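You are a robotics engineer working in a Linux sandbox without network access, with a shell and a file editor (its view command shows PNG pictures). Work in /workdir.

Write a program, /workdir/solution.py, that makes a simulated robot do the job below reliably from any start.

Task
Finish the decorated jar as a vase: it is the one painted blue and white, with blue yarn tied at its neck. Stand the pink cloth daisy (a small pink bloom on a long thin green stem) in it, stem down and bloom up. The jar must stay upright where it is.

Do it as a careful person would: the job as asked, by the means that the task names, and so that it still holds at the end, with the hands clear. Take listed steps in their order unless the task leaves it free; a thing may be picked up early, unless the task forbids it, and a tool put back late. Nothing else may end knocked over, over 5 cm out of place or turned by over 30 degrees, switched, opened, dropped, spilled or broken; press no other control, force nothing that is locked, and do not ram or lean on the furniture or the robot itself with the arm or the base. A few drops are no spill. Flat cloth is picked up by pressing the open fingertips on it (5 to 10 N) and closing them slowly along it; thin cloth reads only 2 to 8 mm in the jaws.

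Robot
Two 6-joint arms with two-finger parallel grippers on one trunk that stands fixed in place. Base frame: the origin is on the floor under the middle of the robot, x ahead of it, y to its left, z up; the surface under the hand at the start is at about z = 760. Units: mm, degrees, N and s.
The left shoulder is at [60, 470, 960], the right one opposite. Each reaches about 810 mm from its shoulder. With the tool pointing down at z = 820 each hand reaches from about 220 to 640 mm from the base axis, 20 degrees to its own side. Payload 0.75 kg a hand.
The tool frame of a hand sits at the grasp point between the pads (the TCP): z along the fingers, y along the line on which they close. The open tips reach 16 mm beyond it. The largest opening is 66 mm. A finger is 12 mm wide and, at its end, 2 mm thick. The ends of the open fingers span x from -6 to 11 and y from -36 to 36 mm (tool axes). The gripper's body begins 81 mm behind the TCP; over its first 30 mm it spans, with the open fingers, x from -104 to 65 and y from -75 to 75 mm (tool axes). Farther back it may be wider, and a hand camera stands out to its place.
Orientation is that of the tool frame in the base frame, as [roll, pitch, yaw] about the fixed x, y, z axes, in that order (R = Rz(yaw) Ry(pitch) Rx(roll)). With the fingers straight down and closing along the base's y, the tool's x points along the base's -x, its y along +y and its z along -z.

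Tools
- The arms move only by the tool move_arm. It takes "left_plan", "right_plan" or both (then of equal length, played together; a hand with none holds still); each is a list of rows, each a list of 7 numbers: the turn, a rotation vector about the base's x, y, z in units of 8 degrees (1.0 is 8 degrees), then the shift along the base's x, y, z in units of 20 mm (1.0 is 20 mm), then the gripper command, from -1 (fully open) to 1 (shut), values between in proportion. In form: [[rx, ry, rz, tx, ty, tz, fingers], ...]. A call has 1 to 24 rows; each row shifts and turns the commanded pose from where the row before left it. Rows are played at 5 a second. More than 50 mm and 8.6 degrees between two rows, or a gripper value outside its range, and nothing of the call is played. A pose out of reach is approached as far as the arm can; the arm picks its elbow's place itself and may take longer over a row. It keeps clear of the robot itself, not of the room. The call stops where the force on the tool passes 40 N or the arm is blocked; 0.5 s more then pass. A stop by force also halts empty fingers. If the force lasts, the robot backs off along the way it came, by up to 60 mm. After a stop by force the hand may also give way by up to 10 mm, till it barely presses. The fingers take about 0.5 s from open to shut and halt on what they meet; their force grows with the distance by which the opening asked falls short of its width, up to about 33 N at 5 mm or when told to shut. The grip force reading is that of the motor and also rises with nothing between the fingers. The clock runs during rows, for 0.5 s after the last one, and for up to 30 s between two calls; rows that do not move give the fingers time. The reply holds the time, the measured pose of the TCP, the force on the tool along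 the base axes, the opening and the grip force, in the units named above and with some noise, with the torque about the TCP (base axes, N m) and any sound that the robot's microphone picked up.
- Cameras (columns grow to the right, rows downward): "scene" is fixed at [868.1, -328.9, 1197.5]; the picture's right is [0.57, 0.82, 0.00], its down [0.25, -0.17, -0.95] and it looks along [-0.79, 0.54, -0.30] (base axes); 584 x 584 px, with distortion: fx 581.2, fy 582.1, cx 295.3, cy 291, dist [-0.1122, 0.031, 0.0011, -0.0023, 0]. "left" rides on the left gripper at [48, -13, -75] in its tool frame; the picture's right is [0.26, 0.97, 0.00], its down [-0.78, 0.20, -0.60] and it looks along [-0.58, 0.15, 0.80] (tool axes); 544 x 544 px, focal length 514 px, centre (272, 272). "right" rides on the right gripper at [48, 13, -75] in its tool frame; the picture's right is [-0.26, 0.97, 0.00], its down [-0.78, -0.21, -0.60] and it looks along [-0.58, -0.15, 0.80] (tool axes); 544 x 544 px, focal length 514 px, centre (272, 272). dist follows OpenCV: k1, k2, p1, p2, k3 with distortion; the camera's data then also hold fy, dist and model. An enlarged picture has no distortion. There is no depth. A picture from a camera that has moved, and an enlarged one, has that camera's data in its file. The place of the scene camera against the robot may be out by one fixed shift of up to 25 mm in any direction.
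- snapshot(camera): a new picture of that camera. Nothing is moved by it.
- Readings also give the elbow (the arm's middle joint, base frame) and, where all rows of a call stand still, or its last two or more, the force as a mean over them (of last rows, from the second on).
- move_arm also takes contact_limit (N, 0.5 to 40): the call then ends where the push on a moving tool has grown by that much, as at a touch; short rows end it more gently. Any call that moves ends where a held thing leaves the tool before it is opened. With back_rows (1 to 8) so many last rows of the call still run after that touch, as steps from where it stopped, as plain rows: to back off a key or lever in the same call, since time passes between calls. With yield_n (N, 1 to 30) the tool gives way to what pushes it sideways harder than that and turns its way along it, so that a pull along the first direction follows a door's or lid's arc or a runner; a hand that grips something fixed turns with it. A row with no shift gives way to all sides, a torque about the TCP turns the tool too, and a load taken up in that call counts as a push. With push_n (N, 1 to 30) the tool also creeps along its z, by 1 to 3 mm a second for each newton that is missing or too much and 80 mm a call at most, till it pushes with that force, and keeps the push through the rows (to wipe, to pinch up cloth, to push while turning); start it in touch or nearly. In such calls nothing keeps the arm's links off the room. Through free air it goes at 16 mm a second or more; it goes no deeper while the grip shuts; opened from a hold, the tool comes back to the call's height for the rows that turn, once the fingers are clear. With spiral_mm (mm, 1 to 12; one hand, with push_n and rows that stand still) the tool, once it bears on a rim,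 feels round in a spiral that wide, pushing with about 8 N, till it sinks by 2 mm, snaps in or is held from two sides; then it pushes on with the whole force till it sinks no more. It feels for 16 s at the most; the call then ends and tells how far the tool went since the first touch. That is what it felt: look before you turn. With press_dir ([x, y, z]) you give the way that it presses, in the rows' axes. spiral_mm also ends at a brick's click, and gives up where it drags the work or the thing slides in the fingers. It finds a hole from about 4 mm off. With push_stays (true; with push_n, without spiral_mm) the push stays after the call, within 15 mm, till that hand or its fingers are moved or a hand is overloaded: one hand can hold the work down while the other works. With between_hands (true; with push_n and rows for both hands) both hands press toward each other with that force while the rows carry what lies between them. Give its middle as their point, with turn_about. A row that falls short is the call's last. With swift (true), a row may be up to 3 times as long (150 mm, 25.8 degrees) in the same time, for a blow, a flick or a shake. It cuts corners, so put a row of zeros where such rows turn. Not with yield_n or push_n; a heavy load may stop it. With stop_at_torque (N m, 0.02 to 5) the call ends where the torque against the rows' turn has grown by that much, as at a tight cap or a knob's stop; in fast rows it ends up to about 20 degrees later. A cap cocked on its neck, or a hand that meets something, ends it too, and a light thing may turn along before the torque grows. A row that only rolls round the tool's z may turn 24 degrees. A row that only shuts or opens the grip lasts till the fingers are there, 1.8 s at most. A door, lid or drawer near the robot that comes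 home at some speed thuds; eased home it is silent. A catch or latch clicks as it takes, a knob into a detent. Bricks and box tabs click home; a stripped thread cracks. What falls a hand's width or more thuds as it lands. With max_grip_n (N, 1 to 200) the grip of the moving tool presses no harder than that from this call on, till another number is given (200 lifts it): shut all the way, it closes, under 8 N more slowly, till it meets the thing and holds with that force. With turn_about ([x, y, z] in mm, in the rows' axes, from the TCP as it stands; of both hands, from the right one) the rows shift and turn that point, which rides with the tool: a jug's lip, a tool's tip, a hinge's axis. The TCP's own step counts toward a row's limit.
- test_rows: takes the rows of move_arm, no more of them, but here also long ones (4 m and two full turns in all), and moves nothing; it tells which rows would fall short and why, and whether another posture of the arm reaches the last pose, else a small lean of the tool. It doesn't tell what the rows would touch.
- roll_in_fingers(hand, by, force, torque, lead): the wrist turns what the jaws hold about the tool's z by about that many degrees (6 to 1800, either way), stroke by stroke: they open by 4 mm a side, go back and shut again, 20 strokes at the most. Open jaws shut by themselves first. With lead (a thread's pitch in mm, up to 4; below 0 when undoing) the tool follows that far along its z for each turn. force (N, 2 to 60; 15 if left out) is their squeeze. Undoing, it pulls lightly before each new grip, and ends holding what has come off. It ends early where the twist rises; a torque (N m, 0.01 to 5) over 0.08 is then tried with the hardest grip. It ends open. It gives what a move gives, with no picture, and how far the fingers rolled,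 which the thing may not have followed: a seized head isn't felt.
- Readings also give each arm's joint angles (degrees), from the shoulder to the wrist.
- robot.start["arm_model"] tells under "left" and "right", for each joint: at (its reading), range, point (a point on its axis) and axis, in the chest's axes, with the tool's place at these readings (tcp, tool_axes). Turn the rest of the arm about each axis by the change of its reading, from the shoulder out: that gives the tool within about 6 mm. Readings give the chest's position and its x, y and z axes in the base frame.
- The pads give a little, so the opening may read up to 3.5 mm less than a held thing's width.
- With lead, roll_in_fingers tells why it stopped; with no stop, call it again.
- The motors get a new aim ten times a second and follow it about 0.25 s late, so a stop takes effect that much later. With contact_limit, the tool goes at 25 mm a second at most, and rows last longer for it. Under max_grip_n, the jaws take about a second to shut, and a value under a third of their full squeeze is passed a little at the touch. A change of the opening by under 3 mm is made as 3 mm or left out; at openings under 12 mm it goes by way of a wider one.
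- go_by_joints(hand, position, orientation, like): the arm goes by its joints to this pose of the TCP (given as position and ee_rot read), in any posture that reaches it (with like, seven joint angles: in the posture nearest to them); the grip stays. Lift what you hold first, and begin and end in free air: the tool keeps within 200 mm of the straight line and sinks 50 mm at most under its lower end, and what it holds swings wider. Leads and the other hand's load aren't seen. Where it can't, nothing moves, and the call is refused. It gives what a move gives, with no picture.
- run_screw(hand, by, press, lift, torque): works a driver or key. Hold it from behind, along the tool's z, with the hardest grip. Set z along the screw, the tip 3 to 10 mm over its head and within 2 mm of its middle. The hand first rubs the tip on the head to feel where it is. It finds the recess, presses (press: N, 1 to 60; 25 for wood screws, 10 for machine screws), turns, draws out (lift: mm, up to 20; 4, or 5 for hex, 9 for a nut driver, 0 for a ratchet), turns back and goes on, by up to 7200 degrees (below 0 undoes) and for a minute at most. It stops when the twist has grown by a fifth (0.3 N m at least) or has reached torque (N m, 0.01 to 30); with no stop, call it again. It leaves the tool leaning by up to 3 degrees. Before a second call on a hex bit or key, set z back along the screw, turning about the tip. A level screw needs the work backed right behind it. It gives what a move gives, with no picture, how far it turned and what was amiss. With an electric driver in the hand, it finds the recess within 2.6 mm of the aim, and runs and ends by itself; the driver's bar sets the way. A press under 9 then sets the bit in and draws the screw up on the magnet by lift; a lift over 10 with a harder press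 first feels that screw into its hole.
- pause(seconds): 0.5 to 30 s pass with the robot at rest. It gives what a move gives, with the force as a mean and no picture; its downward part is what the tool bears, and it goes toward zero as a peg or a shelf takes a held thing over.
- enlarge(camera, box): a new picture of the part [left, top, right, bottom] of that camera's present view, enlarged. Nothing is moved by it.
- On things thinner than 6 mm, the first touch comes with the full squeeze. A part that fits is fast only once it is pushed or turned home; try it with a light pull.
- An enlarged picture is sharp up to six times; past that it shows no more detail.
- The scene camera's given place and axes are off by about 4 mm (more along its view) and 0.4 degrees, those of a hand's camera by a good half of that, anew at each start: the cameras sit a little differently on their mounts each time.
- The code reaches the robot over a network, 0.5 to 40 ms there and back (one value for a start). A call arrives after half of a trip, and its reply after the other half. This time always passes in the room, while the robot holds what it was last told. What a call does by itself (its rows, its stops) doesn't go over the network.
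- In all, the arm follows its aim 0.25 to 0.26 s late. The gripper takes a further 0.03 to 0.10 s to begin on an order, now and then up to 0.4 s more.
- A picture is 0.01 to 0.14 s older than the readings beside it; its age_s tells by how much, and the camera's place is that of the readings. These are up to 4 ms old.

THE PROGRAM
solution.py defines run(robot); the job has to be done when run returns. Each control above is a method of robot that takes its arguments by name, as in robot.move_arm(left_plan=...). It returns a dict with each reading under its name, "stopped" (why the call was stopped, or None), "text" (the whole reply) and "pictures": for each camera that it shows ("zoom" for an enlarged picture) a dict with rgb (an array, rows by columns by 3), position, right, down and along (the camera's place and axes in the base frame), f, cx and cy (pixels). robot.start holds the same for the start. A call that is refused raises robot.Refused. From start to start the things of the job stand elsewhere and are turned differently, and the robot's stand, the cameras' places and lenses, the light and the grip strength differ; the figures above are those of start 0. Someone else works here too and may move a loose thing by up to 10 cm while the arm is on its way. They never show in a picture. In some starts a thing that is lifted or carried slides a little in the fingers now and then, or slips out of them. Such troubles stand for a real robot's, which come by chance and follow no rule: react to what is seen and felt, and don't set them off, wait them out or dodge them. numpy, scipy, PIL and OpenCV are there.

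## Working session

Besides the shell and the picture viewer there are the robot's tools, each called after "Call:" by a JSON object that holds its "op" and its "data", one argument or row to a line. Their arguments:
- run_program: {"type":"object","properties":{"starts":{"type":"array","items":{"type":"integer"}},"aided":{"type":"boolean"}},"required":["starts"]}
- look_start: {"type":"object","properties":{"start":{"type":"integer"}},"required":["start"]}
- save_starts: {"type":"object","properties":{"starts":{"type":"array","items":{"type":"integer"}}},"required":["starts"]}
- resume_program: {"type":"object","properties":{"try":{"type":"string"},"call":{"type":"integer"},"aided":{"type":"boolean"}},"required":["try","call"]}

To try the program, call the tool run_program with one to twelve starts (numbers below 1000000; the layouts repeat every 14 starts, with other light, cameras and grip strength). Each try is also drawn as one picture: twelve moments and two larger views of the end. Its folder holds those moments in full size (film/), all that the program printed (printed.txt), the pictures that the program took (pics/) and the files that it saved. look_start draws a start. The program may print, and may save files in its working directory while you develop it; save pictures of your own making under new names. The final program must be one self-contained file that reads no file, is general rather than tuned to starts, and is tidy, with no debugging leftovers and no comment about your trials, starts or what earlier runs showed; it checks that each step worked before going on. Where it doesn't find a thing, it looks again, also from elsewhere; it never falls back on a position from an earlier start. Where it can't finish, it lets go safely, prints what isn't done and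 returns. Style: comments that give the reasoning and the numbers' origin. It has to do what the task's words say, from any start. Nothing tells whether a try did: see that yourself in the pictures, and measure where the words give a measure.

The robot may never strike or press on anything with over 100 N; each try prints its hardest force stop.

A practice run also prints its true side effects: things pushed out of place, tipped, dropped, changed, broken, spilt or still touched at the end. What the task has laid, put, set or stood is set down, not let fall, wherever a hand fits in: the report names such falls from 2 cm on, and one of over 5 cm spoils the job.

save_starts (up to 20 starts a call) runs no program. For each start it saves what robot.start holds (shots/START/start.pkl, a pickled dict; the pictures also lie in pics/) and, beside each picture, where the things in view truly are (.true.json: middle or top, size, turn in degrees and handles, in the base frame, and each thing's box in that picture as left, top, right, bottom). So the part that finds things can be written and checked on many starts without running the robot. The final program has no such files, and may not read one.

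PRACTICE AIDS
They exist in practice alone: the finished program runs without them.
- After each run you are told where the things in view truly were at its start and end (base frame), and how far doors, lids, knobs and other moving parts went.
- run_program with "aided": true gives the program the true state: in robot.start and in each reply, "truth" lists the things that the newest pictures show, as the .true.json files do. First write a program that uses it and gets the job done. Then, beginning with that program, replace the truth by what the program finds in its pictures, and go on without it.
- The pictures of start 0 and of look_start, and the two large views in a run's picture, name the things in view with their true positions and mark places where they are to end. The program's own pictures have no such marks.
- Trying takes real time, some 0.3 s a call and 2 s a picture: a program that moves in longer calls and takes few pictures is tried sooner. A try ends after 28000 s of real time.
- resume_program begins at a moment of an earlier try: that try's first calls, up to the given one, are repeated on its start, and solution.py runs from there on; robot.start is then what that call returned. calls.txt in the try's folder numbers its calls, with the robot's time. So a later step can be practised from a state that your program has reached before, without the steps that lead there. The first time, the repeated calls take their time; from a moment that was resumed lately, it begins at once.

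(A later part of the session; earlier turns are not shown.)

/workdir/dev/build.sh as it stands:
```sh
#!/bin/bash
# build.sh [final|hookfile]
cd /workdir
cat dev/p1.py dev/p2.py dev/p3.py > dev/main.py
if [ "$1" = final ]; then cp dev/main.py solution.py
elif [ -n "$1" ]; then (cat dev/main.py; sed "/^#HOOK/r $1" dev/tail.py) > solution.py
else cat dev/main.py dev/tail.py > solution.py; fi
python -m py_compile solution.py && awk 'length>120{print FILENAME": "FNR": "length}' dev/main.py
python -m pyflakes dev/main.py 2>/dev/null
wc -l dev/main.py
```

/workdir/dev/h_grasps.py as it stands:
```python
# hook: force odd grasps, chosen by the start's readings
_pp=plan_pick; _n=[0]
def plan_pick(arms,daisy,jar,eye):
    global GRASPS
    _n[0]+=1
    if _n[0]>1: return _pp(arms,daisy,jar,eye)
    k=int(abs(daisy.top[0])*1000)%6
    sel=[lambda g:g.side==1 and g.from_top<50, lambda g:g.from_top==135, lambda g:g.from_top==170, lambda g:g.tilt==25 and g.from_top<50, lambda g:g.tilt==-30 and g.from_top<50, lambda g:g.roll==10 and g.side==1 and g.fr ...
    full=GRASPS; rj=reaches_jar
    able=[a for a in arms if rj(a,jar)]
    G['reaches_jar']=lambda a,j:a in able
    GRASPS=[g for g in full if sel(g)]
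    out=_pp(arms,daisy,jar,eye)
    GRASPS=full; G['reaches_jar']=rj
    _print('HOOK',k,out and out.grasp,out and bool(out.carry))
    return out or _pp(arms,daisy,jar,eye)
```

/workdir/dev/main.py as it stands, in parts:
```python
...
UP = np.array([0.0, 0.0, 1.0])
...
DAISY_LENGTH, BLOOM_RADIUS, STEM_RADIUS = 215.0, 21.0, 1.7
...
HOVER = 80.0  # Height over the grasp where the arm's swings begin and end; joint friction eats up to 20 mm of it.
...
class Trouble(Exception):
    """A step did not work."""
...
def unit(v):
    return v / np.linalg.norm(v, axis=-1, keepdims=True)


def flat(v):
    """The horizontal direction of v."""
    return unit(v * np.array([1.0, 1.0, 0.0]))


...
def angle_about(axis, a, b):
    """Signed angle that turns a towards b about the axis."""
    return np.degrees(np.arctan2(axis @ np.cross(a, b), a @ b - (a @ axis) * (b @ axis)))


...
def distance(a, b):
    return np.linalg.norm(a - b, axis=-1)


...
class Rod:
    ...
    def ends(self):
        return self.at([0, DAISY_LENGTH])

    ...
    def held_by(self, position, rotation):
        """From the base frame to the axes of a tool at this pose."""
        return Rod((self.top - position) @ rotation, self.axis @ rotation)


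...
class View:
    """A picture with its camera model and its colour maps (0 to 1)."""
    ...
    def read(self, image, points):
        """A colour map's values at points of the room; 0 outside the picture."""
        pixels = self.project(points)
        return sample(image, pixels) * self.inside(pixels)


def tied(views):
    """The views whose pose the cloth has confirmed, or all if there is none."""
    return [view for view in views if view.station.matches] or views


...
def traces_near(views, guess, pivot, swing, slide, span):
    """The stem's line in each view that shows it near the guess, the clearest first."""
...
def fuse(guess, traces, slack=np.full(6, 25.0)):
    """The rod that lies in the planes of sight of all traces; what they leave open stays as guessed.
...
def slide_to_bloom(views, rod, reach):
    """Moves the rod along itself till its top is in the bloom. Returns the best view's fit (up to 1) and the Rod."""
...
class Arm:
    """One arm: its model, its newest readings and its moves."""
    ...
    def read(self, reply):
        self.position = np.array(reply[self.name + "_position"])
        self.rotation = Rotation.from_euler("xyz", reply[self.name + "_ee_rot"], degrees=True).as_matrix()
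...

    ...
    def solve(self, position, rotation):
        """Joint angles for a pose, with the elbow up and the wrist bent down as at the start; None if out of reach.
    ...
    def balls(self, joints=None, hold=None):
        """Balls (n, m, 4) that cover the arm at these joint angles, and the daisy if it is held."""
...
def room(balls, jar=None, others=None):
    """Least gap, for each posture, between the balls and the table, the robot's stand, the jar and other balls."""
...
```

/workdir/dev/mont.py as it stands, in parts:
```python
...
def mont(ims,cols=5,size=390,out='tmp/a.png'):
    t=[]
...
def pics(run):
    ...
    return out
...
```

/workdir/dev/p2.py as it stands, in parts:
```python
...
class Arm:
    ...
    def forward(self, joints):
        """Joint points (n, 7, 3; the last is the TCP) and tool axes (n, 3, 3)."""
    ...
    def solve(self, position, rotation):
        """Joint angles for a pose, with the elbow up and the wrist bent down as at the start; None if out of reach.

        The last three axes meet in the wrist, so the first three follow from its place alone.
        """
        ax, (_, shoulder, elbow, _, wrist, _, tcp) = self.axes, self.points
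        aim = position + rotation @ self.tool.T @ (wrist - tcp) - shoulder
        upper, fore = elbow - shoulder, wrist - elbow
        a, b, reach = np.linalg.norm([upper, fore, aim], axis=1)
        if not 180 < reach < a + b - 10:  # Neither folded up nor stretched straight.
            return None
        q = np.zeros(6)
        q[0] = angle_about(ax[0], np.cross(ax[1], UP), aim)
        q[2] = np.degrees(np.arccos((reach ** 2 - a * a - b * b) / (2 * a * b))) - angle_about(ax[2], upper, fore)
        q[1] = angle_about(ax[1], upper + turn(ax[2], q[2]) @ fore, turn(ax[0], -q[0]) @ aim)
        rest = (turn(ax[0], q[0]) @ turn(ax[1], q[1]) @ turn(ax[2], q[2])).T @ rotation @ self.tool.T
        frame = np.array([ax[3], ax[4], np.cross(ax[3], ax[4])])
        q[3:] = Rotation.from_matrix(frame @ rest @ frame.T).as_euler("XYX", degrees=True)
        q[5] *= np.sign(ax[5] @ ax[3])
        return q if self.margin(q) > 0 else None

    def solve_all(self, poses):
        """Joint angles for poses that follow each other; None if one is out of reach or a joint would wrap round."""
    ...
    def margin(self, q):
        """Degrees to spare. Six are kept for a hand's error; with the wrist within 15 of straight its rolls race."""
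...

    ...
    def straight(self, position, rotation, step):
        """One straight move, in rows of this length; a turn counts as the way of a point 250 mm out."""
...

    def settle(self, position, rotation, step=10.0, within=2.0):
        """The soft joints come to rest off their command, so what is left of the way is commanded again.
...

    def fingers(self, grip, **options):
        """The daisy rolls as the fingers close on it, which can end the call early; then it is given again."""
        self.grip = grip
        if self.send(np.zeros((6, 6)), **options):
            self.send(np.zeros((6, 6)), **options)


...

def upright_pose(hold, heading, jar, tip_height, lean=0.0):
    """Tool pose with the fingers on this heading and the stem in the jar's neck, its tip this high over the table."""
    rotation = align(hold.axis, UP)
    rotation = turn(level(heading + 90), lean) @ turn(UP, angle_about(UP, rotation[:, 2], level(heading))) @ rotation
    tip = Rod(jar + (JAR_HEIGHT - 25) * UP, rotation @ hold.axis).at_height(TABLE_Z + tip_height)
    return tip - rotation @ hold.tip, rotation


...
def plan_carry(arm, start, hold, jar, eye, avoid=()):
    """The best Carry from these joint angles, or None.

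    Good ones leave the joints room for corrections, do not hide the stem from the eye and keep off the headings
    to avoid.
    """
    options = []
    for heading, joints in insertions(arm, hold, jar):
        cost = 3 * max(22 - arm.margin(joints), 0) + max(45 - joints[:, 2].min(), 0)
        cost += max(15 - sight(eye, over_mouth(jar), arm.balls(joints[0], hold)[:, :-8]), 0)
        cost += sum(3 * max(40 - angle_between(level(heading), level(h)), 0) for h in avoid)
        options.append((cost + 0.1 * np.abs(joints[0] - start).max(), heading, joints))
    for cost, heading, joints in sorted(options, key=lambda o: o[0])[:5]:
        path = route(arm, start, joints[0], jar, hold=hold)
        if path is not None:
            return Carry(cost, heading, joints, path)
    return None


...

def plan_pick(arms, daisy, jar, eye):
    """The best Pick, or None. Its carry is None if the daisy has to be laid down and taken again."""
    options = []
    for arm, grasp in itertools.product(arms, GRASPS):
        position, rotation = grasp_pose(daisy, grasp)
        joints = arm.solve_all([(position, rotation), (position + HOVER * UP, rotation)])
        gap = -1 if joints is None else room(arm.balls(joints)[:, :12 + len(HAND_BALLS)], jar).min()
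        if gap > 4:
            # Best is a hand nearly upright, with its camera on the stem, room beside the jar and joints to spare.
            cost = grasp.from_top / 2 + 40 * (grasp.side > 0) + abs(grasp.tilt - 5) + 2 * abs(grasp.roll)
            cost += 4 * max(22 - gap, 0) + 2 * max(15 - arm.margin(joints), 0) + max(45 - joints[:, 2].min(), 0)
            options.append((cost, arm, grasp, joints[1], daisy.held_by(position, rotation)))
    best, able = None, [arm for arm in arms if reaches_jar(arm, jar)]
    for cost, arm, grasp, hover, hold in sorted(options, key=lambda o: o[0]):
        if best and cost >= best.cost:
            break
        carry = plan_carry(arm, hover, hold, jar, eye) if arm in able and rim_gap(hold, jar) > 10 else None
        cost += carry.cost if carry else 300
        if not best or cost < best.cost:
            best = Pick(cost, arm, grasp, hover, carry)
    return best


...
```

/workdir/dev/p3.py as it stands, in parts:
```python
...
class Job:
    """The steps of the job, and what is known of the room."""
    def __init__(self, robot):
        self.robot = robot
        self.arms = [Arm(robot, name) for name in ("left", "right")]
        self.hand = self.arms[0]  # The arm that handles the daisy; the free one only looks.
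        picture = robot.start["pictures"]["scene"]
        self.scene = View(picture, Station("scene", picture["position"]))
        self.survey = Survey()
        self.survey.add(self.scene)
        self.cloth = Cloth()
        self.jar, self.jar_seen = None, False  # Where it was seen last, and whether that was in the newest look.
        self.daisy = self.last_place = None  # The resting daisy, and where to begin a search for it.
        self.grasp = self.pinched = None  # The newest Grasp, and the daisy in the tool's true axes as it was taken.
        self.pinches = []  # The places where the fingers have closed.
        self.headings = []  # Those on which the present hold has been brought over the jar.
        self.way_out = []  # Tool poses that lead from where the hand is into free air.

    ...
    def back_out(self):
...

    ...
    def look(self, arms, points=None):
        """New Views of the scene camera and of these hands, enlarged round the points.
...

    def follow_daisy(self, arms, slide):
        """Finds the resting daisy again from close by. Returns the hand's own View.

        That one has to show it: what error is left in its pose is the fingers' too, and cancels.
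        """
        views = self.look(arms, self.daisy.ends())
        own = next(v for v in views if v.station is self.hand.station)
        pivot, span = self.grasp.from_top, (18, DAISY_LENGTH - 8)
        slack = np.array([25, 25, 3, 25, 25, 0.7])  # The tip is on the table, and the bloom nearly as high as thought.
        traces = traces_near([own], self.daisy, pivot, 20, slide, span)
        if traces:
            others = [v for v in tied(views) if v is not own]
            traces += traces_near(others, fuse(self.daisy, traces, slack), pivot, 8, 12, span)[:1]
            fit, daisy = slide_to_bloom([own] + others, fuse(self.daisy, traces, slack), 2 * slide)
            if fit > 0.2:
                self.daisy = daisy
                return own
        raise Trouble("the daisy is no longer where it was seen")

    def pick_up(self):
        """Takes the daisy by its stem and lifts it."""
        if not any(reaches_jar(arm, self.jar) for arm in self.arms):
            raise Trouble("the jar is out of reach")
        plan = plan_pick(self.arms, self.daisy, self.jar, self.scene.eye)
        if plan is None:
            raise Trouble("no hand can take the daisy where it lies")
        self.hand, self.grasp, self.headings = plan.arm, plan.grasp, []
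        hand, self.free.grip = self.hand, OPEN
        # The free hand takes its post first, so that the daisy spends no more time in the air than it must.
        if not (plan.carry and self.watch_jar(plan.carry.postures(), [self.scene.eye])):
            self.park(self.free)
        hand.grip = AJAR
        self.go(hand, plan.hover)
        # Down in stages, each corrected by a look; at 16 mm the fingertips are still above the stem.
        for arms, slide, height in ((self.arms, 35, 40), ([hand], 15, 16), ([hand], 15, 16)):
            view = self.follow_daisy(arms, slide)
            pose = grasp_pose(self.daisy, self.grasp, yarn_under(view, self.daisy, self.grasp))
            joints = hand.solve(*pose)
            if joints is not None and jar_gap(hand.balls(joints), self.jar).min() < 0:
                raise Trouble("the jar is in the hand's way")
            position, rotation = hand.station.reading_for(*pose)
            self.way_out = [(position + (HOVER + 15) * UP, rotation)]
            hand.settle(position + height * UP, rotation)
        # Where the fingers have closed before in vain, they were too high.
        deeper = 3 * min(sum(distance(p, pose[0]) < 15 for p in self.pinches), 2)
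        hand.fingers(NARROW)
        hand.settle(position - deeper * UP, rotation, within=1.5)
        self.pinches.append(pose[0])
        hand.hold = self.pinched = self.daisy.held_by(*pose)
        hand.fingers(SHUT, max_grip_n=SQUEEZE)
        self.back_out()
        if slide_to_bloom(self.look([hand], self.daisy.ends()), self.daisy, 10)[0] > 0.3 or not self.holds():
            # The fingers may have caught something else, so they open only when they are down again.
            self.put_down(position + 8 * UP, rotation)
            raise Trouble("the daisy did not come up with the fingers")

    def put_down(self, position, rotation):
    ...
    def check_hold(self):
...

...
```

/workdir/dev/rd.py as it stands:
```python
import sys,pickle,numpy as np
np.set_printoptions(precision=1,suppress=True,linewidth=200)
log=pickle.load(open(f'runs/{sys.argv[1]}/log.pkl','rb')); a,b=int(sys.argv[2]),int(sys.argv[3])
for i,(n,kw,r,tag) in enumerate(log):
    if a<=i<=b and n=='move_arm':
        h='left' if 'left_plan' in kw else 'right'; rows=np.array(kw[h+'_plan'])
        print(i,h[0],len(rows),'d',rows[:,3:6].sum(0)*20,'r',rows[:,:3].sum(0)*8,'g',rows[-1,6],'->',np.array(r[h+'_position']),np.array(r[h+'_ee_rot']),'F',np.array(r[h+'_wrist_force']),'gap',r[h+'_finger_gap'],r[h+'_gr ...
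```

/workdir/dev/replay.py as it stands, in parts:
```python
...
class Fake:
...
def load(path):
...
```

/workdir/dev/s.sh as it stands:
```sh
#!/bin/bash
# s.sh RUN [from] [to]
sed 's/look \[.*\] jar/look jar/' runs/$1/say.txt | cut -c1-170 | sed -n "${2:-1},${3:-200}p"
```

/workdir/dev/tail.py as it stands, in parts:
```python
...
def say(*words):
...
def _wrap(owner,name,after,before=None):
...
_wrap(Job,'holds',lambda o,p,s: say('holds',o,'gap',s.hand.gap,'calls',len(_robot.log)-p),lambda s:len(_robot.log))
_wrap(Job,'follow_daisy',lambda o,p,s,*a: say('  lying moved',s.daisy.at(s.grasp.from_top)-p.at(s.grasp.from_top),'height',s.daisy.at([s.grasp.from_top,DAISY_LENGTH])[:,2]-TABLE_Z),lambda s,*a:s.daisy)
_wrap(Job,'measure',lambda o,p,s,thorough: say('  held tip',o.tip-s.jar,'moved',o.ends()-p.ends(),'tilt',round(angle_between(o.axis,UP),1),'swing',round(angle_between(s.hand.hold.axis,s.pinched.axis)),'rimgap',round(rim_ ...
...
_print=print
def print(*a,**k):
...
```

```bash
cd /workdir && dev/s.sh 010_start36 | grep -v "holds\|settle" | cut -c1-130 | head -62; echo; dev/s.sh 010_start39 | grep -v "holds" | cut -c1-130 | head -90
```

```text
[4 2s] look jar [485.1 -52.8 760. ] 
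[5 2s]     bloom 0.33 slid -17.6 
[5 2s]    resting scene 9 [[ 619.8 -729.8  778. ]  [ 671.5 -937.8  760.2]] 
[6 2s]     bloom 0.16 slid -11.9 
[6 2s]    resting scene 0 [[ 615.  -629.2  778.5]  [ 634.2 -842.6  760.7]] 
[7 2s]     bloom 0.57 slid 9.2 
[7 2s]    resting scene 87 [[568.3 103.4 780.3]  [356.5  71.  762.5]] 
[8 2s]     bloom 0.71 slid 0.8 
[8 2s]    resting left 140 [[566.9  96.1 779.6]  [354.2  69.8 761.8]] 
[8 2s] spot [[566.9  96.1 779.6]  [354.2  69.8 761.8]] 
[8 2s] plan (378, 'left', (135, -1, -5, 0), None) cpu 0.0 
[9 10s] park right 
[15 14s] look jar [487.1 -47.6 760. ] 
[15 14s]     traces ['l'] [('l', 101, 126)] spread 0 
[15 14s]     traces ['s', 'r'] [('s', 98, 189)] spread 0 
[15 14s]     bloom 0.86 slid -5.9 
[15 14s]   lying moved [-2.   1.9 -0.8] height [7.6 1.2] 
[21 19s] look jar [487.9 -47.  760. ] 
[21 19s]     traces ['l'] [('l', 121, 136)] spread 0 
[21 19s]     traces ['s'] [('s', 106, 189)] spread 0 
[21 19s]     bloom 0.8 slid 1.1 
[21 19s]   lying moved [ 0.8  0.6 -0.3] height [7.3 0.7] 
[26 22s] look jar [488.4 -46.1 760. ] 
[26 22s]     traces ['l'] [('l', 130, 145)] spread 0 
[26 22s]     traces ['s'] [('s', 61, 189)] spread 0 
[26 22s]     bloom 0.91 slid 0.8 
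[26 22s]   lying moved [ 0.8  0.8 -0.3] height [7.  0.2] 
[31 28s] fingers 0.4 gap 20.1 at [436.4  83.9 793.3] 
[36 35s] fingers 1.0 gap 1.8 at [436.2  85.5 778.1] 
[41 38s] look jar [487.9 -46.6 760. ] 
[41 38s]     bloom 0.0 slid 0.0 
[44 40s] look jar [487.6 -46.9 760. ] 
[44 40s] plan (63, 'left', (32, -1, -5, 0), 340) cpu 0.5 
[48 43s] look jar [488.6 -44.9 760. ] 
[53 51s] fingers -0.3 gap 43.2 at [420.4 101.2 782. ] 
[54 54s] PUT DOWN 
[58 55s] look jar [488.3 -45.8 760. ] 
[59 55s]     bloom 0.35 slid -14.9 
[59 55s]    resting scene 8 [[ 616.2 -768.7  765. ]  [ 688.4 -971.2  761.5]] 
[59 55s]     bloom 0.82 slid -1.9 
[59 55s]    resting left 133 [[567.2 101.5 765.2]  [352.2 103.8 761.7]] 
[60 55s]     bloom 0.3 slid 3.9 
[60 55s]    resting right 0 [[ 615.8 -747.8  765.3]  [ 612.6 -962.7  761.8]] 
[61 55s]     bloom 0.21 slid -17.1 
[61 55s]    resting scene 4 [[ 610.  -679.6  762.9]  [ 647.7 -891.3  761.6]] 
[61 55s]     bloom 0.76 slid -1.3 
[61 55s]    resting left 134 [[570.8 101.4 763. ]  [355.8 103.6 761.7]] 
[62 55s]     bloom 0.37 slid -2.5 
[62 55s]    resting right -8 [[ 629.6 -665.6  763. ]  [ 582.2 -875.3  761.7]] 
[63 55s]     bloom 0.33 slid -18.0 
[63 55s]    resting scene 9 [[ 622.2 -723.2  778. ]  [ 680.8 -929.4  760.2]] 
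[64 55s]     bloom 0.16 slid -10.2 
[64 55s]    resting scene 0 [[ 615.6 -621.4  778.7]  [ 636.6 -834.6  760.9]] 
[65 55s]     bloom 0.58 slid 8.0 
[65 55s]    resting scene 95 [[554.1 108.5 780.2]  [339.9 105.5 762.4]] 
[65 55s]     bloom 0.86 slid -1.1 
[65 55s]    resting left 119 [[548.3 100.3 779.4]  [334.1 103.8 761.6]] 
[66 55s]     bloom 0.38 slid -3.1 
[66 55s]    resting right -8 [[ 618.7 -658.1  779.2]  [ 572.8 -867.4  761.4]] 
[67 55s]     bloom 0.27 slid 5.0 
[67 55s]    resting right 3 [[ 615.7 -731.9  779.9]  [ 740.5 -906.1  762.1]] 
[67 55s] spot [[548.3 100.3 779.4]  [334.1 103.8 761.6]] 

[4 2s] look jar [506.5 -88.8 760. ] 
[5 2s]     bloom 0.15 slid -18.7 
[5 2s]    resting scene 0 [[ 576.6 -768.1  777.9]  [ 594.5 -981.6  760.1]] 
[6 2s]     bloom 0.13 slid -19.6 
[6 2s]    resting scene 0 [[ 570.  -676.   777.9]  [ 573.4 -890.3  760.1]] 
[7 2s]     bloom 0.62 slid -0.7 
[7 2s]    resting scene 148 [[416.1  53.4 779.4]  [475.6 259.3 761.6]] 
[7 2s]     bloom 0.57 slid 4.6 
[7 2s]    resting left 109 [[415.   55.2 779.9]  [474.1 261.2 762.1]] 
[8 2s]     bloom 0.84 slid 2.7 
[8 2s]    resting right 1 [[418.5  56.6 779.7]  [474.2 263.5 761.9]] 
[8 2s] spot [[416.1  53.4 779.4]  [475.6 259.3 761.6]] 
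[8 2s] plan (138, 'left', (38, -1, 25, 0), 320) cpu 0.1 
[9 7s] aim right True [ 80.    5.1  75.1 -24.7  93.8  62. ] 
[18 14s] look jar [507.5 -89.5 760. ] 
[18 14s]     traces ['l'] [('l', 56, 73)] spread 0 
[18 14s]     traces ['s', 'r'] [('s', 140, 189), ('r', 90, 107)] spread 59 
[18 14s]     bloom 0.78 slid -4.7 
[18 14s]   lying moved [-1.6 -1.1 -1.8] height [14.5  1.7] 
[21 20s]     settle left [ 0.6 -0.8  1.6] calls 3 
[25 20s] look jar [507.3 -88.8 760. ] 
[25 20s]     traces ['l'] [('l', 44, 63)] spread 0 
[25 20s]     traces ['s'] [('s', 142, 189)] spread 0 
[25 20s]     bloom 0.73 slid -1.4 
[25 20s]   lying moved [-1.2 -1.1 -0.7] height [13.8  1.8] 
[27 23s]     settle left [-0.   0.2  0.5] calls 2 
[31 24s] look jar [507.1 -88.6 760. ] 
[31 24s]     traces ['l'] [('l', 39, 58)] spread 0 
[31 24s]     traces ['s'] [('s', 140, 189)] spread 0 
[31 24s]     bloom 0.66 slid 0.5 
[31 24s]   lying moved [0.3 0.4 0.2] height [14.   1.7] 
[34 28s]     settle left [ 0.8  0.1 -0.2] calls 3 
[35 29s] fingers 0.4 gap 19.8 at [421.7  84.4 796.1] 
[38 32s]     settle left [-0.7 -1.3  0.1] calls 3 
[39 35s] fingers 1.0 gap 1.3 at [422.2  85.7 777.8] 
[44 38s] look jar [507.4 -87.3 760. ] 
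[44 38s]     bloom 0.0 slid 0.0 
[47 40s] look jar [507.1 -87.9 760. ] 
[53 47s] look jar [506.8 -87.7 760. ] 
[53 47s]     traces ['s', 'r'] [('r', 153, 154), ('s', 149, 154)] spread 66 
[53 47s]     bloom 0.3 slid -4.7 
[53 47s]   held tip [ 47.9  80.4 204.1] moved [[ 2.9  0.6 -4.5]  [ 6.6 11.8 -2.5]] tilt 11.7 swing 3 rimgap 49 
[58 50s] look jar [506.8 -87.7 760. ] 
[58 50s]     traces ['s', 'r'] [('s', 152, 154), ('r', 136, 154)] spread 70 
[58 50s]     bloom 0.39 slid 2.7 
[58 50s]   held tip [  1.2   6.7 198. ] moved [[-0.2 -1.6  2.6]  [ 0.8 -1.3  2.6]] tilt 2.9 swing 3 rimgap 49 
[60 54s] PRINT Trouble: the left arm does not get to its place 
[63 55s] look jar [507.  -87.6 760. ] 
[68 57s] look jar [506.8 -87.9 760. ] 
[68 57s]     traces ['s', 'r'] [('s', 152, 154), ('r', 139, 154)] spread 71 
[68 57s]     bloom 0.41 slid -0.7 
[68 57s]   held tip [ -2.8   1.2 195.1] moved [[-0.1  0.2 -0.7]  [-0.4 -0.1 -0.7]] tilt 2.5 swing 3 rimgap 49 
[70 60s] STOPPED stopped in row 4 (left hand): the arm was blocked; the commanded pose is now the measured one 
[70 60s] PRINT Trouble: the left arm stopped in row 4 (left hand): the arm was blocked; the commanded pose is now the measured one
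[73 62s] look jar [506.9 -87.8 760. ] 
[78 64s] look jar [506.8 -87.8 760. ] 
[78 64s]     traces ['s', 'r'] [('s', 152, 154), ('r', 144, 154)] spread 71 
[78 64s]     bloom 0.38 slid 0.5 
[78 64s]   held tip [  1.7  -2.4 194.8] moved [[ 0.1 -0.4  0.5]  [ 0.2  0.5  0.5]] tilt 2.0 swing 4 rimgap 49 
[80 66s] PRINT Trouble: the left arm does not get to its place 
[83 67s] look jar [506.9 -87.9 760. ] 
[83 67s] plan (62, 'right', (38, -1, 25, 0), 90) cpu 0.2 
[88 76s] look jar [507.1 -87.5 760. ] 
[91 81s]     settle left [-0.3  1.4 -0.2] calls 3 
[93 84s] fingers -0.3 gap 42.6 at [427.4  17.4 784.8] 
[94 86s] PUT DOWN 
[98 87s] look jar [506.  -90.1 760. ] 
[99 87s]     bloom 0.16 slid -18.7 
[99 87s]    resting scene 0 [[ 580.7 -764.6  778. ]  [ 599.1 -978.1  760.2]] 
[100 87s]     bloom 0.13 slid -19.5 
[100 87s]    resting scene 0 [[ 572.7 -672.7  777.9]  [ 578.3 -886.9  760.1]] 
[101 87s]     bloom 0.61 slid -0.8 
[101 87s]    resting scene 134 [[421.4 -13.5 779.4]  [562.1 148.1 761.6]] 
[101 87s]     bloom 0.71 slid 4.5 
[101 87s]    resting left 51 [[421.6 -18.1 779.9]  [558.  147.1 762.1]] 
[101 87s] spot [[421.4 -13.5 779.4]  [562.1 148.1 761.6]] 
[101 87s] plan (93, 'left', (32, -1, -5, 10), 290) cpu 0.2 
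[102 90s] aim right True [ 80.2   5.7  75.5 -24.9  93.6  62.6] 
[109 93s] look jar [507.3 -86.6 760. ] 
[109 93s]     traces ['l'] [] spread 0 
[109 93s] PRINT Trouble: the daisy is no longer where it was seen 
[113 96s] look jar [506.3 -88.2 760. ] 
[114 96s]     bloom 0.15 slid -18.9 
[114 96s]    resting scene 0 [[ 580.3 -765.1  777.9]  [ 599.1 -978.5  760.1]] 
[115 96s]     bloom 0.15 slid -19.6 
[115 96s]    resting scene 0 [[ 573.9 -673.3  777.9]  [ 576.9 -887.5  760.1]] 
[116 96s]     bloom 0.61 slid -1.3 
[116 96s]    resting scene 135 [[421.3 -13.5 779.4]  [562.  148.  761.6]] 
[116 96s]     bloom 0.59 slid 5.2 
[116 96s]    resting left 10 [[415.7 -13.6 779.9]  [585.9 116.6 762.1]] 
```

```bash
cd /workdir && for r in 33 34 35; do dev/s.sh 010_start$r | grep -v "holds\|settle" | cut -c1-130 | grep -B8 PRINT.Trouble; echo; done; cat dev/m2.py
```

```text
[23 24s]     traces ['l'] [('l', 127, 179)] spread 0 
[23 24s]     traces ['s'] [('s', 87, 189)] spread 0 
[23 24s]     bloom 0.73 slid -0.5 
[23 24s]   lying moved [ 0.8 -0.1 -0.2] height [5.7 1.6] 
[31 30s] look jar [487.8 -52.8 760. ] 
[31 30s]     traces ['l'] [('l', 121, 165)] spread 0 
[31 30s]     traces ['s'] [('s', 87, 189)] spread 0 
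[31 30s]     bloom 0.12 slid -4.7 
[31 30s] PRINT Trouble: the daisy is no longer where it was seen 

[17 18s]     traces ['l'] [('l', 129, 170)] spread 0 
[17 18s]     traces ['s'] [('s', 68, 189)] spread 0 
[17 18s]     bloom 0.22 slid 3.3 
[17 18s]   lying moved [1.9 3.4 0.3] height [5.8 2.1] 
[23 21s] look jar [461.8 -82.8 760. ] 
[23 21s]     traces ['l'] [('l', 115, 145)] spread 0 
[23 21s]     traces ['s'] [('s', 81, 189)] spread 0 
[23 21s]     bloom 0.0 slid -24.5 
[23 21s] PRINT Trouble: the daisy is no longer where it was seen 

[7 2s]    resting scene 173 [[407.3 184.4 779.8]  [437.9 -27.7 762. ]] 
[7 2s]     bloom 0.66 slid 3.4 
[7 2s]    resting left 83 [[406.5 188.2 779.8]  [434.5 -24.2 762. ]] 
[7 2s] spot [[407.3 184.4 779.8]  [437.9 -27.7 762. ]] 
[7 2s] plan (372, 'left', (32, -1, -30, 0), None) cpu 0.0 
[8 8s] park right 
[15 15s] look jar [ 445.3 -110.9  760. ] 
[15 15s]     traces ['l'] [] spread 0 
[15 15s] PRINT Trouble: the daisy is no longer where it was seen 

import sys; sys.path.insert(0,'/workdir/dev')
from mont import *
a,b=int(sys.argv[2]),int(sys.argv[3])
mont([(f'{i} {t} {c}{" z" if z else ""}',p['rgb']) for i,t,c,z,p in pics(sys.argv[1]) if a<=i<=b],cols=int(sys.argv[4]) if len(sys.argv)>4 else 5,size=int(sys.argv[5]) if len(sys.argv)>5 else 360)
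```

```bash
cd /workdir && dev/s.sh 010_start36 63 200 | grep -v "holds\|settle\|resting\|bloom" | cut -c1-130 | head -24; python dev/rd.py 010_start39 53 80; python - <<'EOF'
import sys; sys.path.insert(0,'dev')
from mont import *
ims=[]
for run,idx in (('010_start36',range(72,90)),('010_start39',range(104,110)),('010_start35',range(10,16))):
    got=[(f'{run[-2:]} {i} {t} {c}',p['rgb']) for i,t,c,z,p in pics(run) if i in idx and c=='left' and not z][:1]
    ims+=got
ims+=[(f'39 {i} {t} {c}',p['rgb']) for i,t,c,z,p in pics('010_start39') if 56<=i<=58]
mont(ims,cols=3,size=480)
EOF
```

```text
[67 55s] spot [[548.3 100.3 779.4]  [334.1 103.8 761.6]] 
[67 55s] plan (62, 'left', (32, -1, -5, 0), 340) cpu 0.3 
[68 64s] aim right True [ 84.1  14.5  63.8 -26.4  98.3  63.9] 
[75 67s] look jar [487.6 -46.6 760. ] 
[75 67s]     traces ['l'] [] spread 0 
[75 67s] PRINT Trouble: the daisy is no longer where it was seen 
[79 70s] look jar [486.6 -46.7 760. ] 
[83 70s] spot [[549.   98.9 779.6]  [334.8 104.3 761.8]] 
[83 70s] plan (62, 'left', (32, -1, -5, 0), 340) cpu 0.4 
[84 73s] aim right True [ 84.1  14.7  63.5 -25.9  98.1  64.5] 
[91 75s] look jar [487.9 -46.8 760. ] 
[91 75s]     traces ['l'] [] spread 0 
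[91 75s] PRINT Trouble: the daisy is no longer where it was seen 
[95 78s] look jar [486.8 -46.8 760. ] 
[99 78s] spot [[548.4  99.8 779.5]  [334.1 103.8 761.7]] 
[99 78s] plan (62, 'left', (32, -1, -5, 0), 340) cpu 0.4 
[100 80s] aim right True [ 83.9  14.7  63.7 -25.9  97.9  64.5] 
[107 82s] look jar [488.2 -46.5 760. ] 
[107 82s]     traces ['l'] [] spread 0 
[107 82s] PRINT Trouble: the daisy is no longer where it was seen 
[111 85s] look jar [487.2 -46.5 760. ] 
[115 85s] spot [[549.4  99.1 779.5]  [335.2 104.8 761.7]] 
[115 85s] plan (62, 'left', (32, -1, -5, 0), 340) cpu 0.4 
[116 88s] aim right True [ 83.6  14.7  64.  -25.3  97.6  64.5] 
54 l 4 d [-41.3 -42.8  -4.6] r [-11.5   2.3  -3.1] g 1.0 -> [ 504.3  -86.1 1141.8] [-175.7   63.2  146.3] F [  9.7 -12.7  13.8] gap 1.3 16.2 
59 l 5 d [ -4.9   1.8 -38. ] r [-2.6 -1.2 -0.8] g 1.0 -> [ 501.4  -90.  1139.8] [-174.5   63.2  147.2] F [ 7.7 -9.6 10.2] gap 1.3 16.4 
60 l 5 d [ -2.1   5.6 -35.9] r [-2.2 -1.4 -0.7] g 1.0 -> [ 501.3  -90.2 1139.9] [-174.5   63.2  147.2] F [ 6.  -7.9 11. ] gap 1.3 16.9 
64 l 2 d [-1.4  6.2 -0.8] r [-2.2 -1.4 -0.6] g 1.0 -> [ 501.2  -90.4 1139.8] [-174.5   63.3  147.2] F [ 5.7 -7.2 10.8] gap 1.3 16.3 
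69 l 4 d [ -1.8   5.6 -35.2] r [-2.1 -1.4 -0.7] g 1.0 -> [ 501.1  -90.7 1139.2] [-174.5   63.3  147.2] F [ 5.9 -6.2  8.1] gap 1.3 16.6 
70 l 4 d [ -1.8   5.8 -34.7] r [-2.1 -1.4 -0.7] g 1.0 -> [ 501.   -90.8 1139.1] [-174.5   63.3  147.1] F [ 2.8 -2.8  3.1] gap 1.3 16.0 stopped in row 4 (left hand): the arm was blocked; the commanded pose is now the measured one
74 l 2 d [-1.7  6.2  0. ] r [-2.1 -1.4 -0.6] g 1.0 -> [ 503.4  -92.8 1138.9] [-174.3   64.1  147.1] F [-0.9  0.2 -1.2] gap 1.3 16.5 
79 l 5 d [ -4.2   8.3 -34.9] r [-1.8 -0.8 -0.4] g 1.0 -> [ 503.8  -93.3 1138.6] [-174.    64.2  147.4] F [ 3.6 -6.   3.4] gap 1.3 16.7 
80 l 4 d [ -4.5   8.9 -34.4] r [-1.7 -0.8 -0.4] g 1.0 -> [ 504.8  -94.2 1135.3] [-174.    64.1  147.3] F [-10.3  11.9 -10. ] gap 1.3 16.3 
```

View /workdir/tmp/a.png

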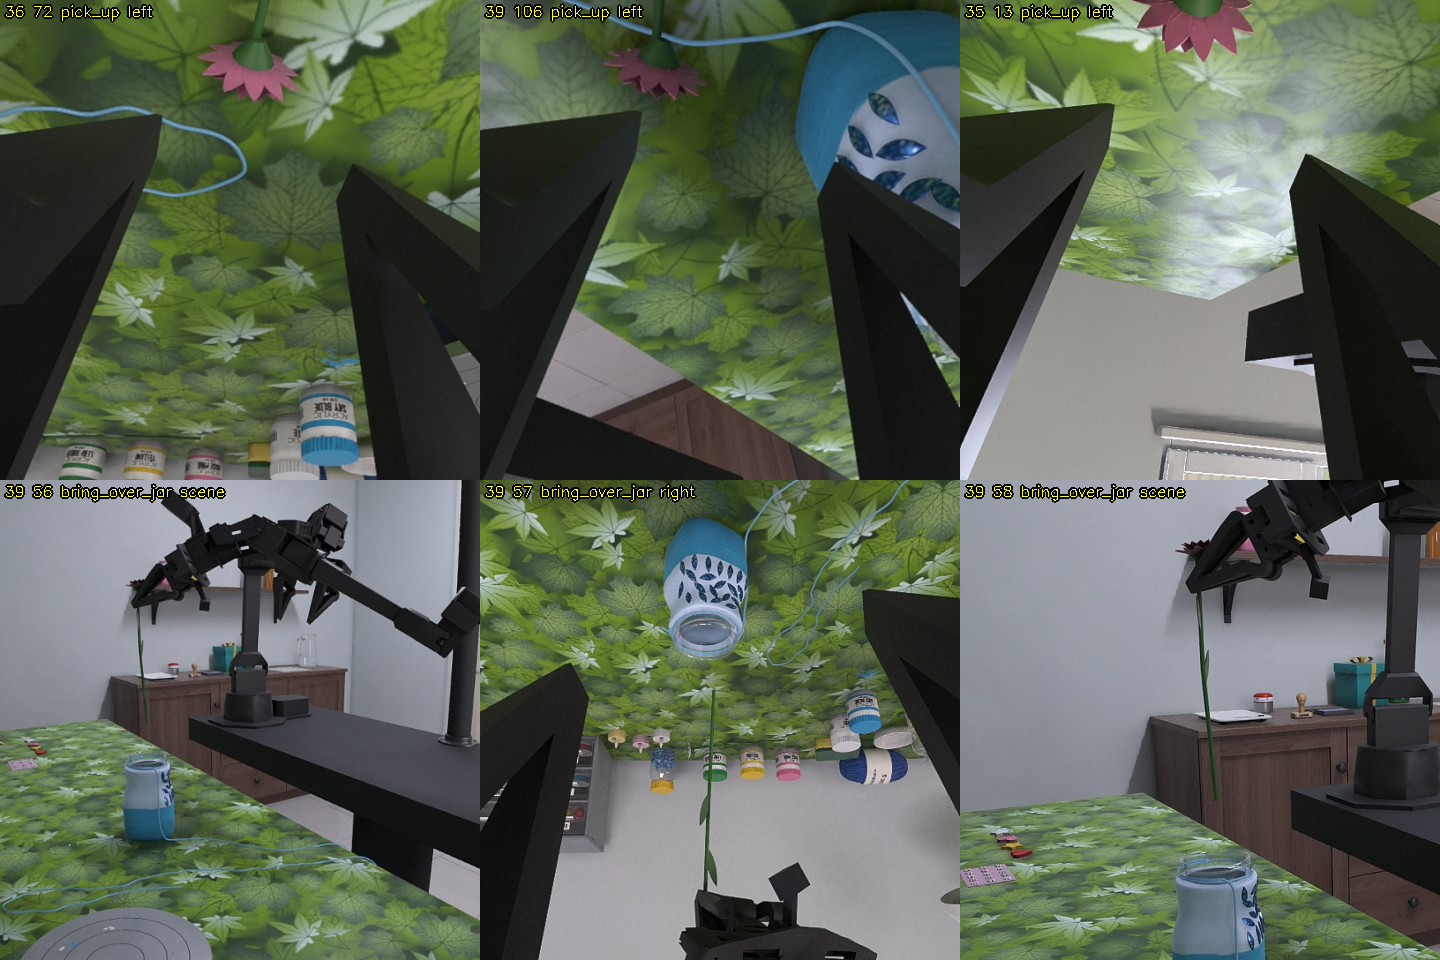

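```bash
cd /workdir && python - <<'EOF'
import pickle,numpy as np,sys
sys.path.insert(0,'dev')
from replay import *
log=pickle.load(open('runs/010_start39/log.pkl','rb'))
print(log[0][2]['arm_model']['left']['range'])
for i in (48,49,54,59,60,69,70,80):
    n,kw,o,t=log[i]; print(i,n,o.get('left_joint angles'),o.get('left_elbow'),o.get('right_elbow'),o.get('right_position'))
print(log[59][2]['text']); print(log[70][2]['text'][:400])
m=load('dev/main.py'); r=Fake(log); L=m.Arm(r,'left'); R=m.Arm(r,'right')
L.read(log[59][2]); R.read(log[59][2])
print(m.room(L.balls(),None,R.balls()), L.solve(L.position-[0,0,38],L.rotation))
EOF
```

```text
[[-175.0, 175.0], [-104.0, 70.0], [0.0, 0.0], [2.0, 178.0], [-175.0, 175.0], [-105.0, 126.0], [-175.0, 175.0]]
48 move_arm [42.8, 44.5, 0.0, 32.3, -19.4, 71.2, -11.9] [246.2, 298.0, 1132.1] [75.0, -383.1, 1253.0] [211.0, -89.5, 1119.4]
49 move_arm [51.8, 51.0, 0.0, 10.9, -20.5, 60.0, 12.0] [226.9, 257.0, 1102.0] [75.0, -383.1, 1253.0] [211.0, -89.5, 1119.3]
54 move_arm [55.6, 56.6, 0.0, 1.9, -17.5, 60.4, 18.8] [220.0, 235.9, 1074.9] [75.0, -383.1, 1253.0] [211.0, -89.4, 1119.1]
59 move_arm [55.9, 57.0, 0.0, 1.8, -17.5, 60.2, 19.4] [218.8, 235.0, 1073.9] [75.0, -383.1, 1253.0] [211.0, -89.3, 1119.0]
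60 move_arm [56.0, 57.0, 0.0, 1.7, -17.5, 60.2, 19.4] [218.8, 235.0, 1073.9] [75.0, -383.1, 1253.0] [211.1, -89.3, 1119.0]
69 move_arm [56.0, 57.1, 0.0, 1.6, -17.5, 60.1, 19.4] [219.1, 234.0, 1073.1] [75.0, -383.1, 1253.0] [211.3, -89.1, 1118.7]
70 move_arm [56.0, 57.1, 0.0, 1.6, -17.5, 60.1, 19.4] [219.1, 234.0, 1073.1] [75.1, -382.0, 1252.8] [211.3, -89.2, 1118.7]
80 move_arm [55.8, 57.3, 0.0, 2.7, -17.5, 58.0, 19.7] [220.0, 235.0, 1071.9] [75.1, -382.0, 1252.8] [211.2, -89.2, 1119.1]
clock: 52.1
left_position: [501.4, -90.0, 1139.8]
left_ee_rot: [-174.5, 63.2, 147.2]
left_wrist_force: [7.7, -9.6, 10.2]
left_torque: [0.31, 0.24, 0.09]
left_finger_gap: 1.3
left_grasp_force: 16.4
left_joint angles: [55.9, 57.0, 0.0, 1.8, -17.5, 60.2, 19.4]
left_elbow: [218.8, 235.0, 1073.9]
right_position: [211.0, -89.3, 1119.0]
right_ee_rot: [-173.3, 24.4, -163.2]
right_wrist_force: [0.3, -2.2, -0.4]
right_torque: [-0.01, 0.0, 0.04]
right_finger_gap: 65.9
right_grasp_force: 0.1
right_joint angles: [80.1, 5.6, 0.0, 75.4, -24.8, 93.6, 62.0]
right_elbow: [75.0, -383.1, 1253.0]
left joints allow a turn about the tool's z of: [210.0, -130.0]
chest position: [0.0, -0.2, 960.0]
chest axes: [[1.0, 0.0, 0.0], [0.0, 1.0, 0.0], [0.0, 0.0, 1.0]]
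clock: 60.5
left_position: [501.0, -90.8, 1139.1]
left_ee_rot: [-174.5, 63.3, 147.1]
left_wrist_force: [2.8, -2.8, 3.1]
left_torque: [0.02, 0.19, -0.02]
left_finger_gap: 1.3
left_grasp_force: 16.0
left_joint angles: [56.0, 57.1, 0.0, 1.6, -17.5, 60.1, 19.4]
left_elbow: [219.1, 234.0, 1073.1]
right_position: [211.3, -89.2, 1118.7]
right_ee_rot: [-173.3, 24.4, -163.2]
right_wrist_force: [-0.3, -5.1,
[63.7] [ 55.9  41.7  39.3 -24.3  39.4  29.8]
```

```bash
cd /workdir && python - <<'EOF'
import pickle,numpy as np,sys,glob
sys.path.insert(0,'dev')
from replay import *
m=load('dev/main.py')
for d in sorted(glob.glob('runs/009_*'))+sorted(glob.glob('runs/010_*')):
    log=pickle.load(open(d+'/log.pkl','rb'))
    out=[]
    for name in ('left','right'):
        q=[(o[name+'_joint angles'][3],t) for n,kw,o,t in log if name+'_joint angles' in o]
        out.append(min(q))
    print(d,out)
L=m.Arm(Fake(log),'left')
_,s,e,_,w,_,t=L.points
a,b=np.linalg.norm(e-s),np.linalg.norm(w-e); print(a,b,np.linalg.norm(t-w),m.angle_about(L.axes[2],e-s,w-e))
for mg in (10,15,20,25,30): print(mg,np.degrees(np.arccos(((a+b-mg)**2-a*a-b*b)/(2*a*b)))-m.angle_about(L.axes[2],e-s,w-e))
EOF
```

```text
runs/009_start21 [(37.8, 'bring_over_jar'), (47.8, 'bring_over_jar')]
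runs/009_start22 [(46.3, 'bring_over_jar'), (66.4, 'bring_over_jar')]
runs/009_start23 [(71.3, 'bring_over_jar'), (57.7, 'bring_over_jar')]
runs/009_start24 [(56.5, 'bring_over_jar'), (70.3, 'locate')]
runs/009_start25 [(42.1, 'bring_over_jar'), (64.1, 'locate')]
runs/009_start27 [(43.2, 'locate'), (54.5, 'bring_over_jar')]
runs/009_start28 [(63.9, 'bring_over_jar'), (46.9, 'stands')]
runs/009_start29 [(40.6, 'bring_over_jar'), (58.8, 'start')]
runs/009_start30 [(41.6, 'pick_up'), (79.4, 'locate')]
runs/009_start31 [(69.2, 'bring_over_jar'), (34.3, 'start')]
runs/009_start32 [(64.7, 'bring_over_jar'), (63.0, 'locate')]
runs/009_start68 [(60.4, 'bring_over_jar'), (33.9, 'stands')]
runs/010_start33 [(60.2, 'bring_over_jar'), (66.1, 'locate')]
runs/010_start34 [(30.5, 'pick_up'), (52.3, 'locate')]
runs/010_start35 [(50.2, 'bring_over_jar'), (74.0, 'locate')]
runs/010_start36 [(49.3, 'pick_up'), (63.5, 'locate')]
runs/010_start37 [(66.9, 'pick_up'), (57.3, 'bring_over_jar')]
runs/010_start38 [(56.9, 'bring_over_jar'), (58.6, 'locate')]
runs/010_start39 [(1.6, 'bring_over_jar'), (64.1, 'locate')]
runs/010_start41 [(42.4, 'locate'), (29.2, 'pick_up')]
runs/010_start42 [(59.2, 'pick_up'), (33.5, 'stands')]
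runs/010_start43 [(74.2, 'locate'), (26.3, 'bring_over_jar')]
runs/010_start44 [(34.8, 'bring_over_jar'), (78.5, 'pick_up')]
runs/010_start45 [(49.7, 'bring_over_jar'), (28.8, 'start')]
305.80372790402663 300.0042999332933 199.81150993043656 -11.241477001972616
10 32.092120242829125
15 36.79590607396028
20 40.76971761262287
25 44.278090985573
30 47.45660636040817
```

```bash
cd /workdir && python - <<'EOF'
p=open('dev/p2.py').read()
p=p.replace("        if not 180 < reach < a + b - 10:  # Neither folded up nor stretched straight.\n",
"        if not 180 < reach < a + b - 15:  # Neither folded up nor straight; the command leads the arm by up to 15 mm.\n")
p=p.replace('''    def fingers(self, grip, **options):''','''    def unjam(self):
        """The elbow is straight at 11 degrees and jams at its stop beyond that; a move by joints bends it again."""
        if self.joints[2] > 15:
            return
        position = self.position + 30 * flat(self.shoulder - self.position)
        joints, like = self.solve(position, self.rotation), np.zeros(7)
        if joints is not None:
            like[self.used] = joints
            angles = Rotation.from_matrix(self.rotation).as_euler("xyz", degrees=True)
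            self.read(self.robot.go_by_joints(
                hand=self.name, position=position.tolist(), orientation=angles.tolist(), like=like.tolist()))
            self.moved = True

    def fingers(self, grip, **options):''')
p=p.replace('''def upright_pose(hold''','''def approach(position, rotation, height):
    """The pose at this height over a grasp.

    The last 16 mm are plumb. Above them the hand backs off along its camera's line of sight to the pinch, which
    keeps the stem in the picture.
    """
    back = rotation @ np.array([0.5, 0, -1])
    return position + 16 * UP + (height - 16) * back / back[2], rotation


def upright_pose(hold''')
p=p.replace("cost = 3 * max(22 - arm.margin(joints), 0) + max(45 - joints[:, 2].min(), 0)","cost = 3 * max(22 - arm.margin(joints), 0) + 2 * max(50 - joints[:, 2].min(), 0)")
p=p.replace('''def plan_pick(arms, daisy, jar, eye):
    """The best Pick, or None. Its carry is None if the daisy has to be laid down and taken again."""''','''def plan_pick(arms, daisy, jar, eye, failed=()):
    """The best Pick, or None. Its carry is None if the daisy has to be laid down and taken again.

    After two failed Picks with one arm and side, another comes out ahead.
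    """''')
p=p.replace('''        joints = arm.solve_all([(position, rotation), (position + HOVER * UP, rotation)])
        gap = -1''','''        poses = approach(position, rotation, HOVER), (position, rotation), (position + HOVER * UP, rotation)
        joints = arm.solve_all(poses)
        gap = -1''')
p=p.replace('''+ max(45 - joints[:, 2].min(), 0)
            options.append((cost, arm, grasp, joints[1], daisy.held_by(position, rotation)))''','''+ max(50 - joints[:, 2].min(), 0)
            cost += 25 * sum(pick.arm is arm and pick.grasp.side == grasp.side for pick in failed)
            options.append((cost, arm, grasp, joints, daisy.held_by(position, rotation)))''')
p=p.replace("for cost, arm, grasp, hover, hold in sorted(options","for cost, arm, grasp, (hover, _, lifted), hold in sorted(options").replace("carry = plan_carry(arm, hover, hold, jar, eye)","carry = plan_carry(arm, lifted, hold, jar, eye)")
open('dev/p2.py','w').write(p)
p=open('dev/p3.py').read()
p=p.replace('''        self.pinches = []  # The places where the fingers have closed.
''','''        self.picks, self.pinches = [], []  # Each Pick begun, with its daisy's top, and where the fingers have closed.
''')
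old=p[p.index("    def follow_daisy(self, arms, slide):"):p.index("    def pick_up(self):")]
new='''    def follow_daisy(self, first):
        """Finds the resting daisy again from close by. Returns the hand's own View.

        That one has to show the stem: what error is left in its pose is the fingers' too, and cancels. The first
        look allows for the error of a far view and needs the bloom as well; later the hand may hide that.
        """
        views = self.look(self.arms if first else [self.hand], self.daisy.ends())
        own = next(v for v in views if v.station is self.hand.station)
        pivot, slide, span = self.grasp.from_top, 35 if first else 15, (18, DAISY_LENGTH - 8)
        slack = np.array([25, 25, 3, 25, 25, 0.7])  # The tip is on the table, and the bloom nearly as high as thought.
        traces = traces_near([own], self.daisy, pivot, 20, slide, span)
        if traces:
            others = [v for v in tied(views) if v is not own]
            traces += traces_near(others, fuse(self.daisy, traces, slack), pivot, 8, 12, span)[:1]
            rod = fuse(self.daisy, traces, slack)
            fit, slid = slide_to_bloom([own] + others, rod, 2 * slide)
            if fit > 0.2 or not first:
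                self.daisy = slid if fit > 0.2 else rod
                return own
        raise Trouble("the daisy is no longer where it was seen")

'''
p=p.replace(old,new)
p=p.replace('''        plan = plan_pick(self.arms, self.daisy, self.jar, self.scene.eye)
        if plan is None:
            raise Trouble("no hand can take the daisy where it lies")
''','''        failed = [pick for pick, top in self.picks if distance(top, self.daisy.top) < 20]
        plan = plan_pick(self.arms, self.daisy, self.jar, self.scene.eye, failed)
        if plan is None:
            raise Trouble("no hand can take the daisy where it lies")
        self.picks.append((plan, self.daisy.top))
''')
p=p.replace('''        for arms, slide, height in ((self.arms, 35, 40), ([hand], 15, 16), ([hand], 15, 16)):
            view = self.follow_daisy(arms, slide)
''','''        for height in (40, 16, 16):
            view = self.follow_daisy(first=height == 40)
''')
p=p.replace("            hand.settle(position + height * UP, rotation)\n","            hand.settle(*approach(position, rotation, height))\n")
p=p.replace('''        self.back_out()
        if self.hand.hold:
            self.check_hold()
        elif''','''        self.back_out()
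        for arm in self.arms:
            arm.unjam()
        if self.hand.hold:
            self.check_hold()
        elif''')
open('dev/p3.py','w').write(p)
p=open('dev/tail.py').read()
p=p.replace("lambda o,p,s,*a: say('  lying moved'","lambda o,p,s,**k: say('  lying moved'").replace("lambda s,*a:s.daisy)","lambda s,**k:s.daisy)")
open('dev/tail.py','w').write(p)
p=open('dev/h_grasps.py').read()
p=p.replace("def plan_pick(arms,daisy,jar,eye):","def plan_pick(arms,daisy,jar,eye,failed=()):").replace("if _n[0]>1: return _pp(arms,daisy,jar,eye)","if _n[0]>1: return _pp(arms,daisy,jar,eye,failed)")
p=p.replace("k=int(abs(daisy.top[0])*1000)%6","k=int(abs(daisy.top[0])*1e6+abs(daisy.top[1])*1e5)%6")
open('dev/h_grasps.py','w').write(p)
EOF
cat > dev/h_jam.py <<'EOF'
# hook: after the first carry, push the arm outwards until its elbow jams
_go=Job.go; _n=[0]
def _g(s,arm,joints):
    _go(s,arm,joints)
    if arm.hold and not _n[0]:
        _n[0]=1
        chain,_=arm.forward(arm.joints); out=unit(chain[0,4]-arm.shoulder); far=606-distance(chain[0,4],arm.shoulder)
        try:
            arm.straight(arm.position+out*(far+20),arm.rotation,12); _print('HOOK elbow',arm.joints[2])
            arm.straight(arm.position-out*25-10*UP,arm.rotation,12)
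        finally: _print('HOOK elbow',arm.joints[2])
        raise Trouble('hook')
Job.go=_g
_wrap(Arm,'unjam',lambda o,p,s: p<15 and _print('unjam',p,s.joints[2]),lambda s:s.joints[2])
EOF
dev/build.sh dev/h_grasps.py
```

```text
1420 dev/main.py
```

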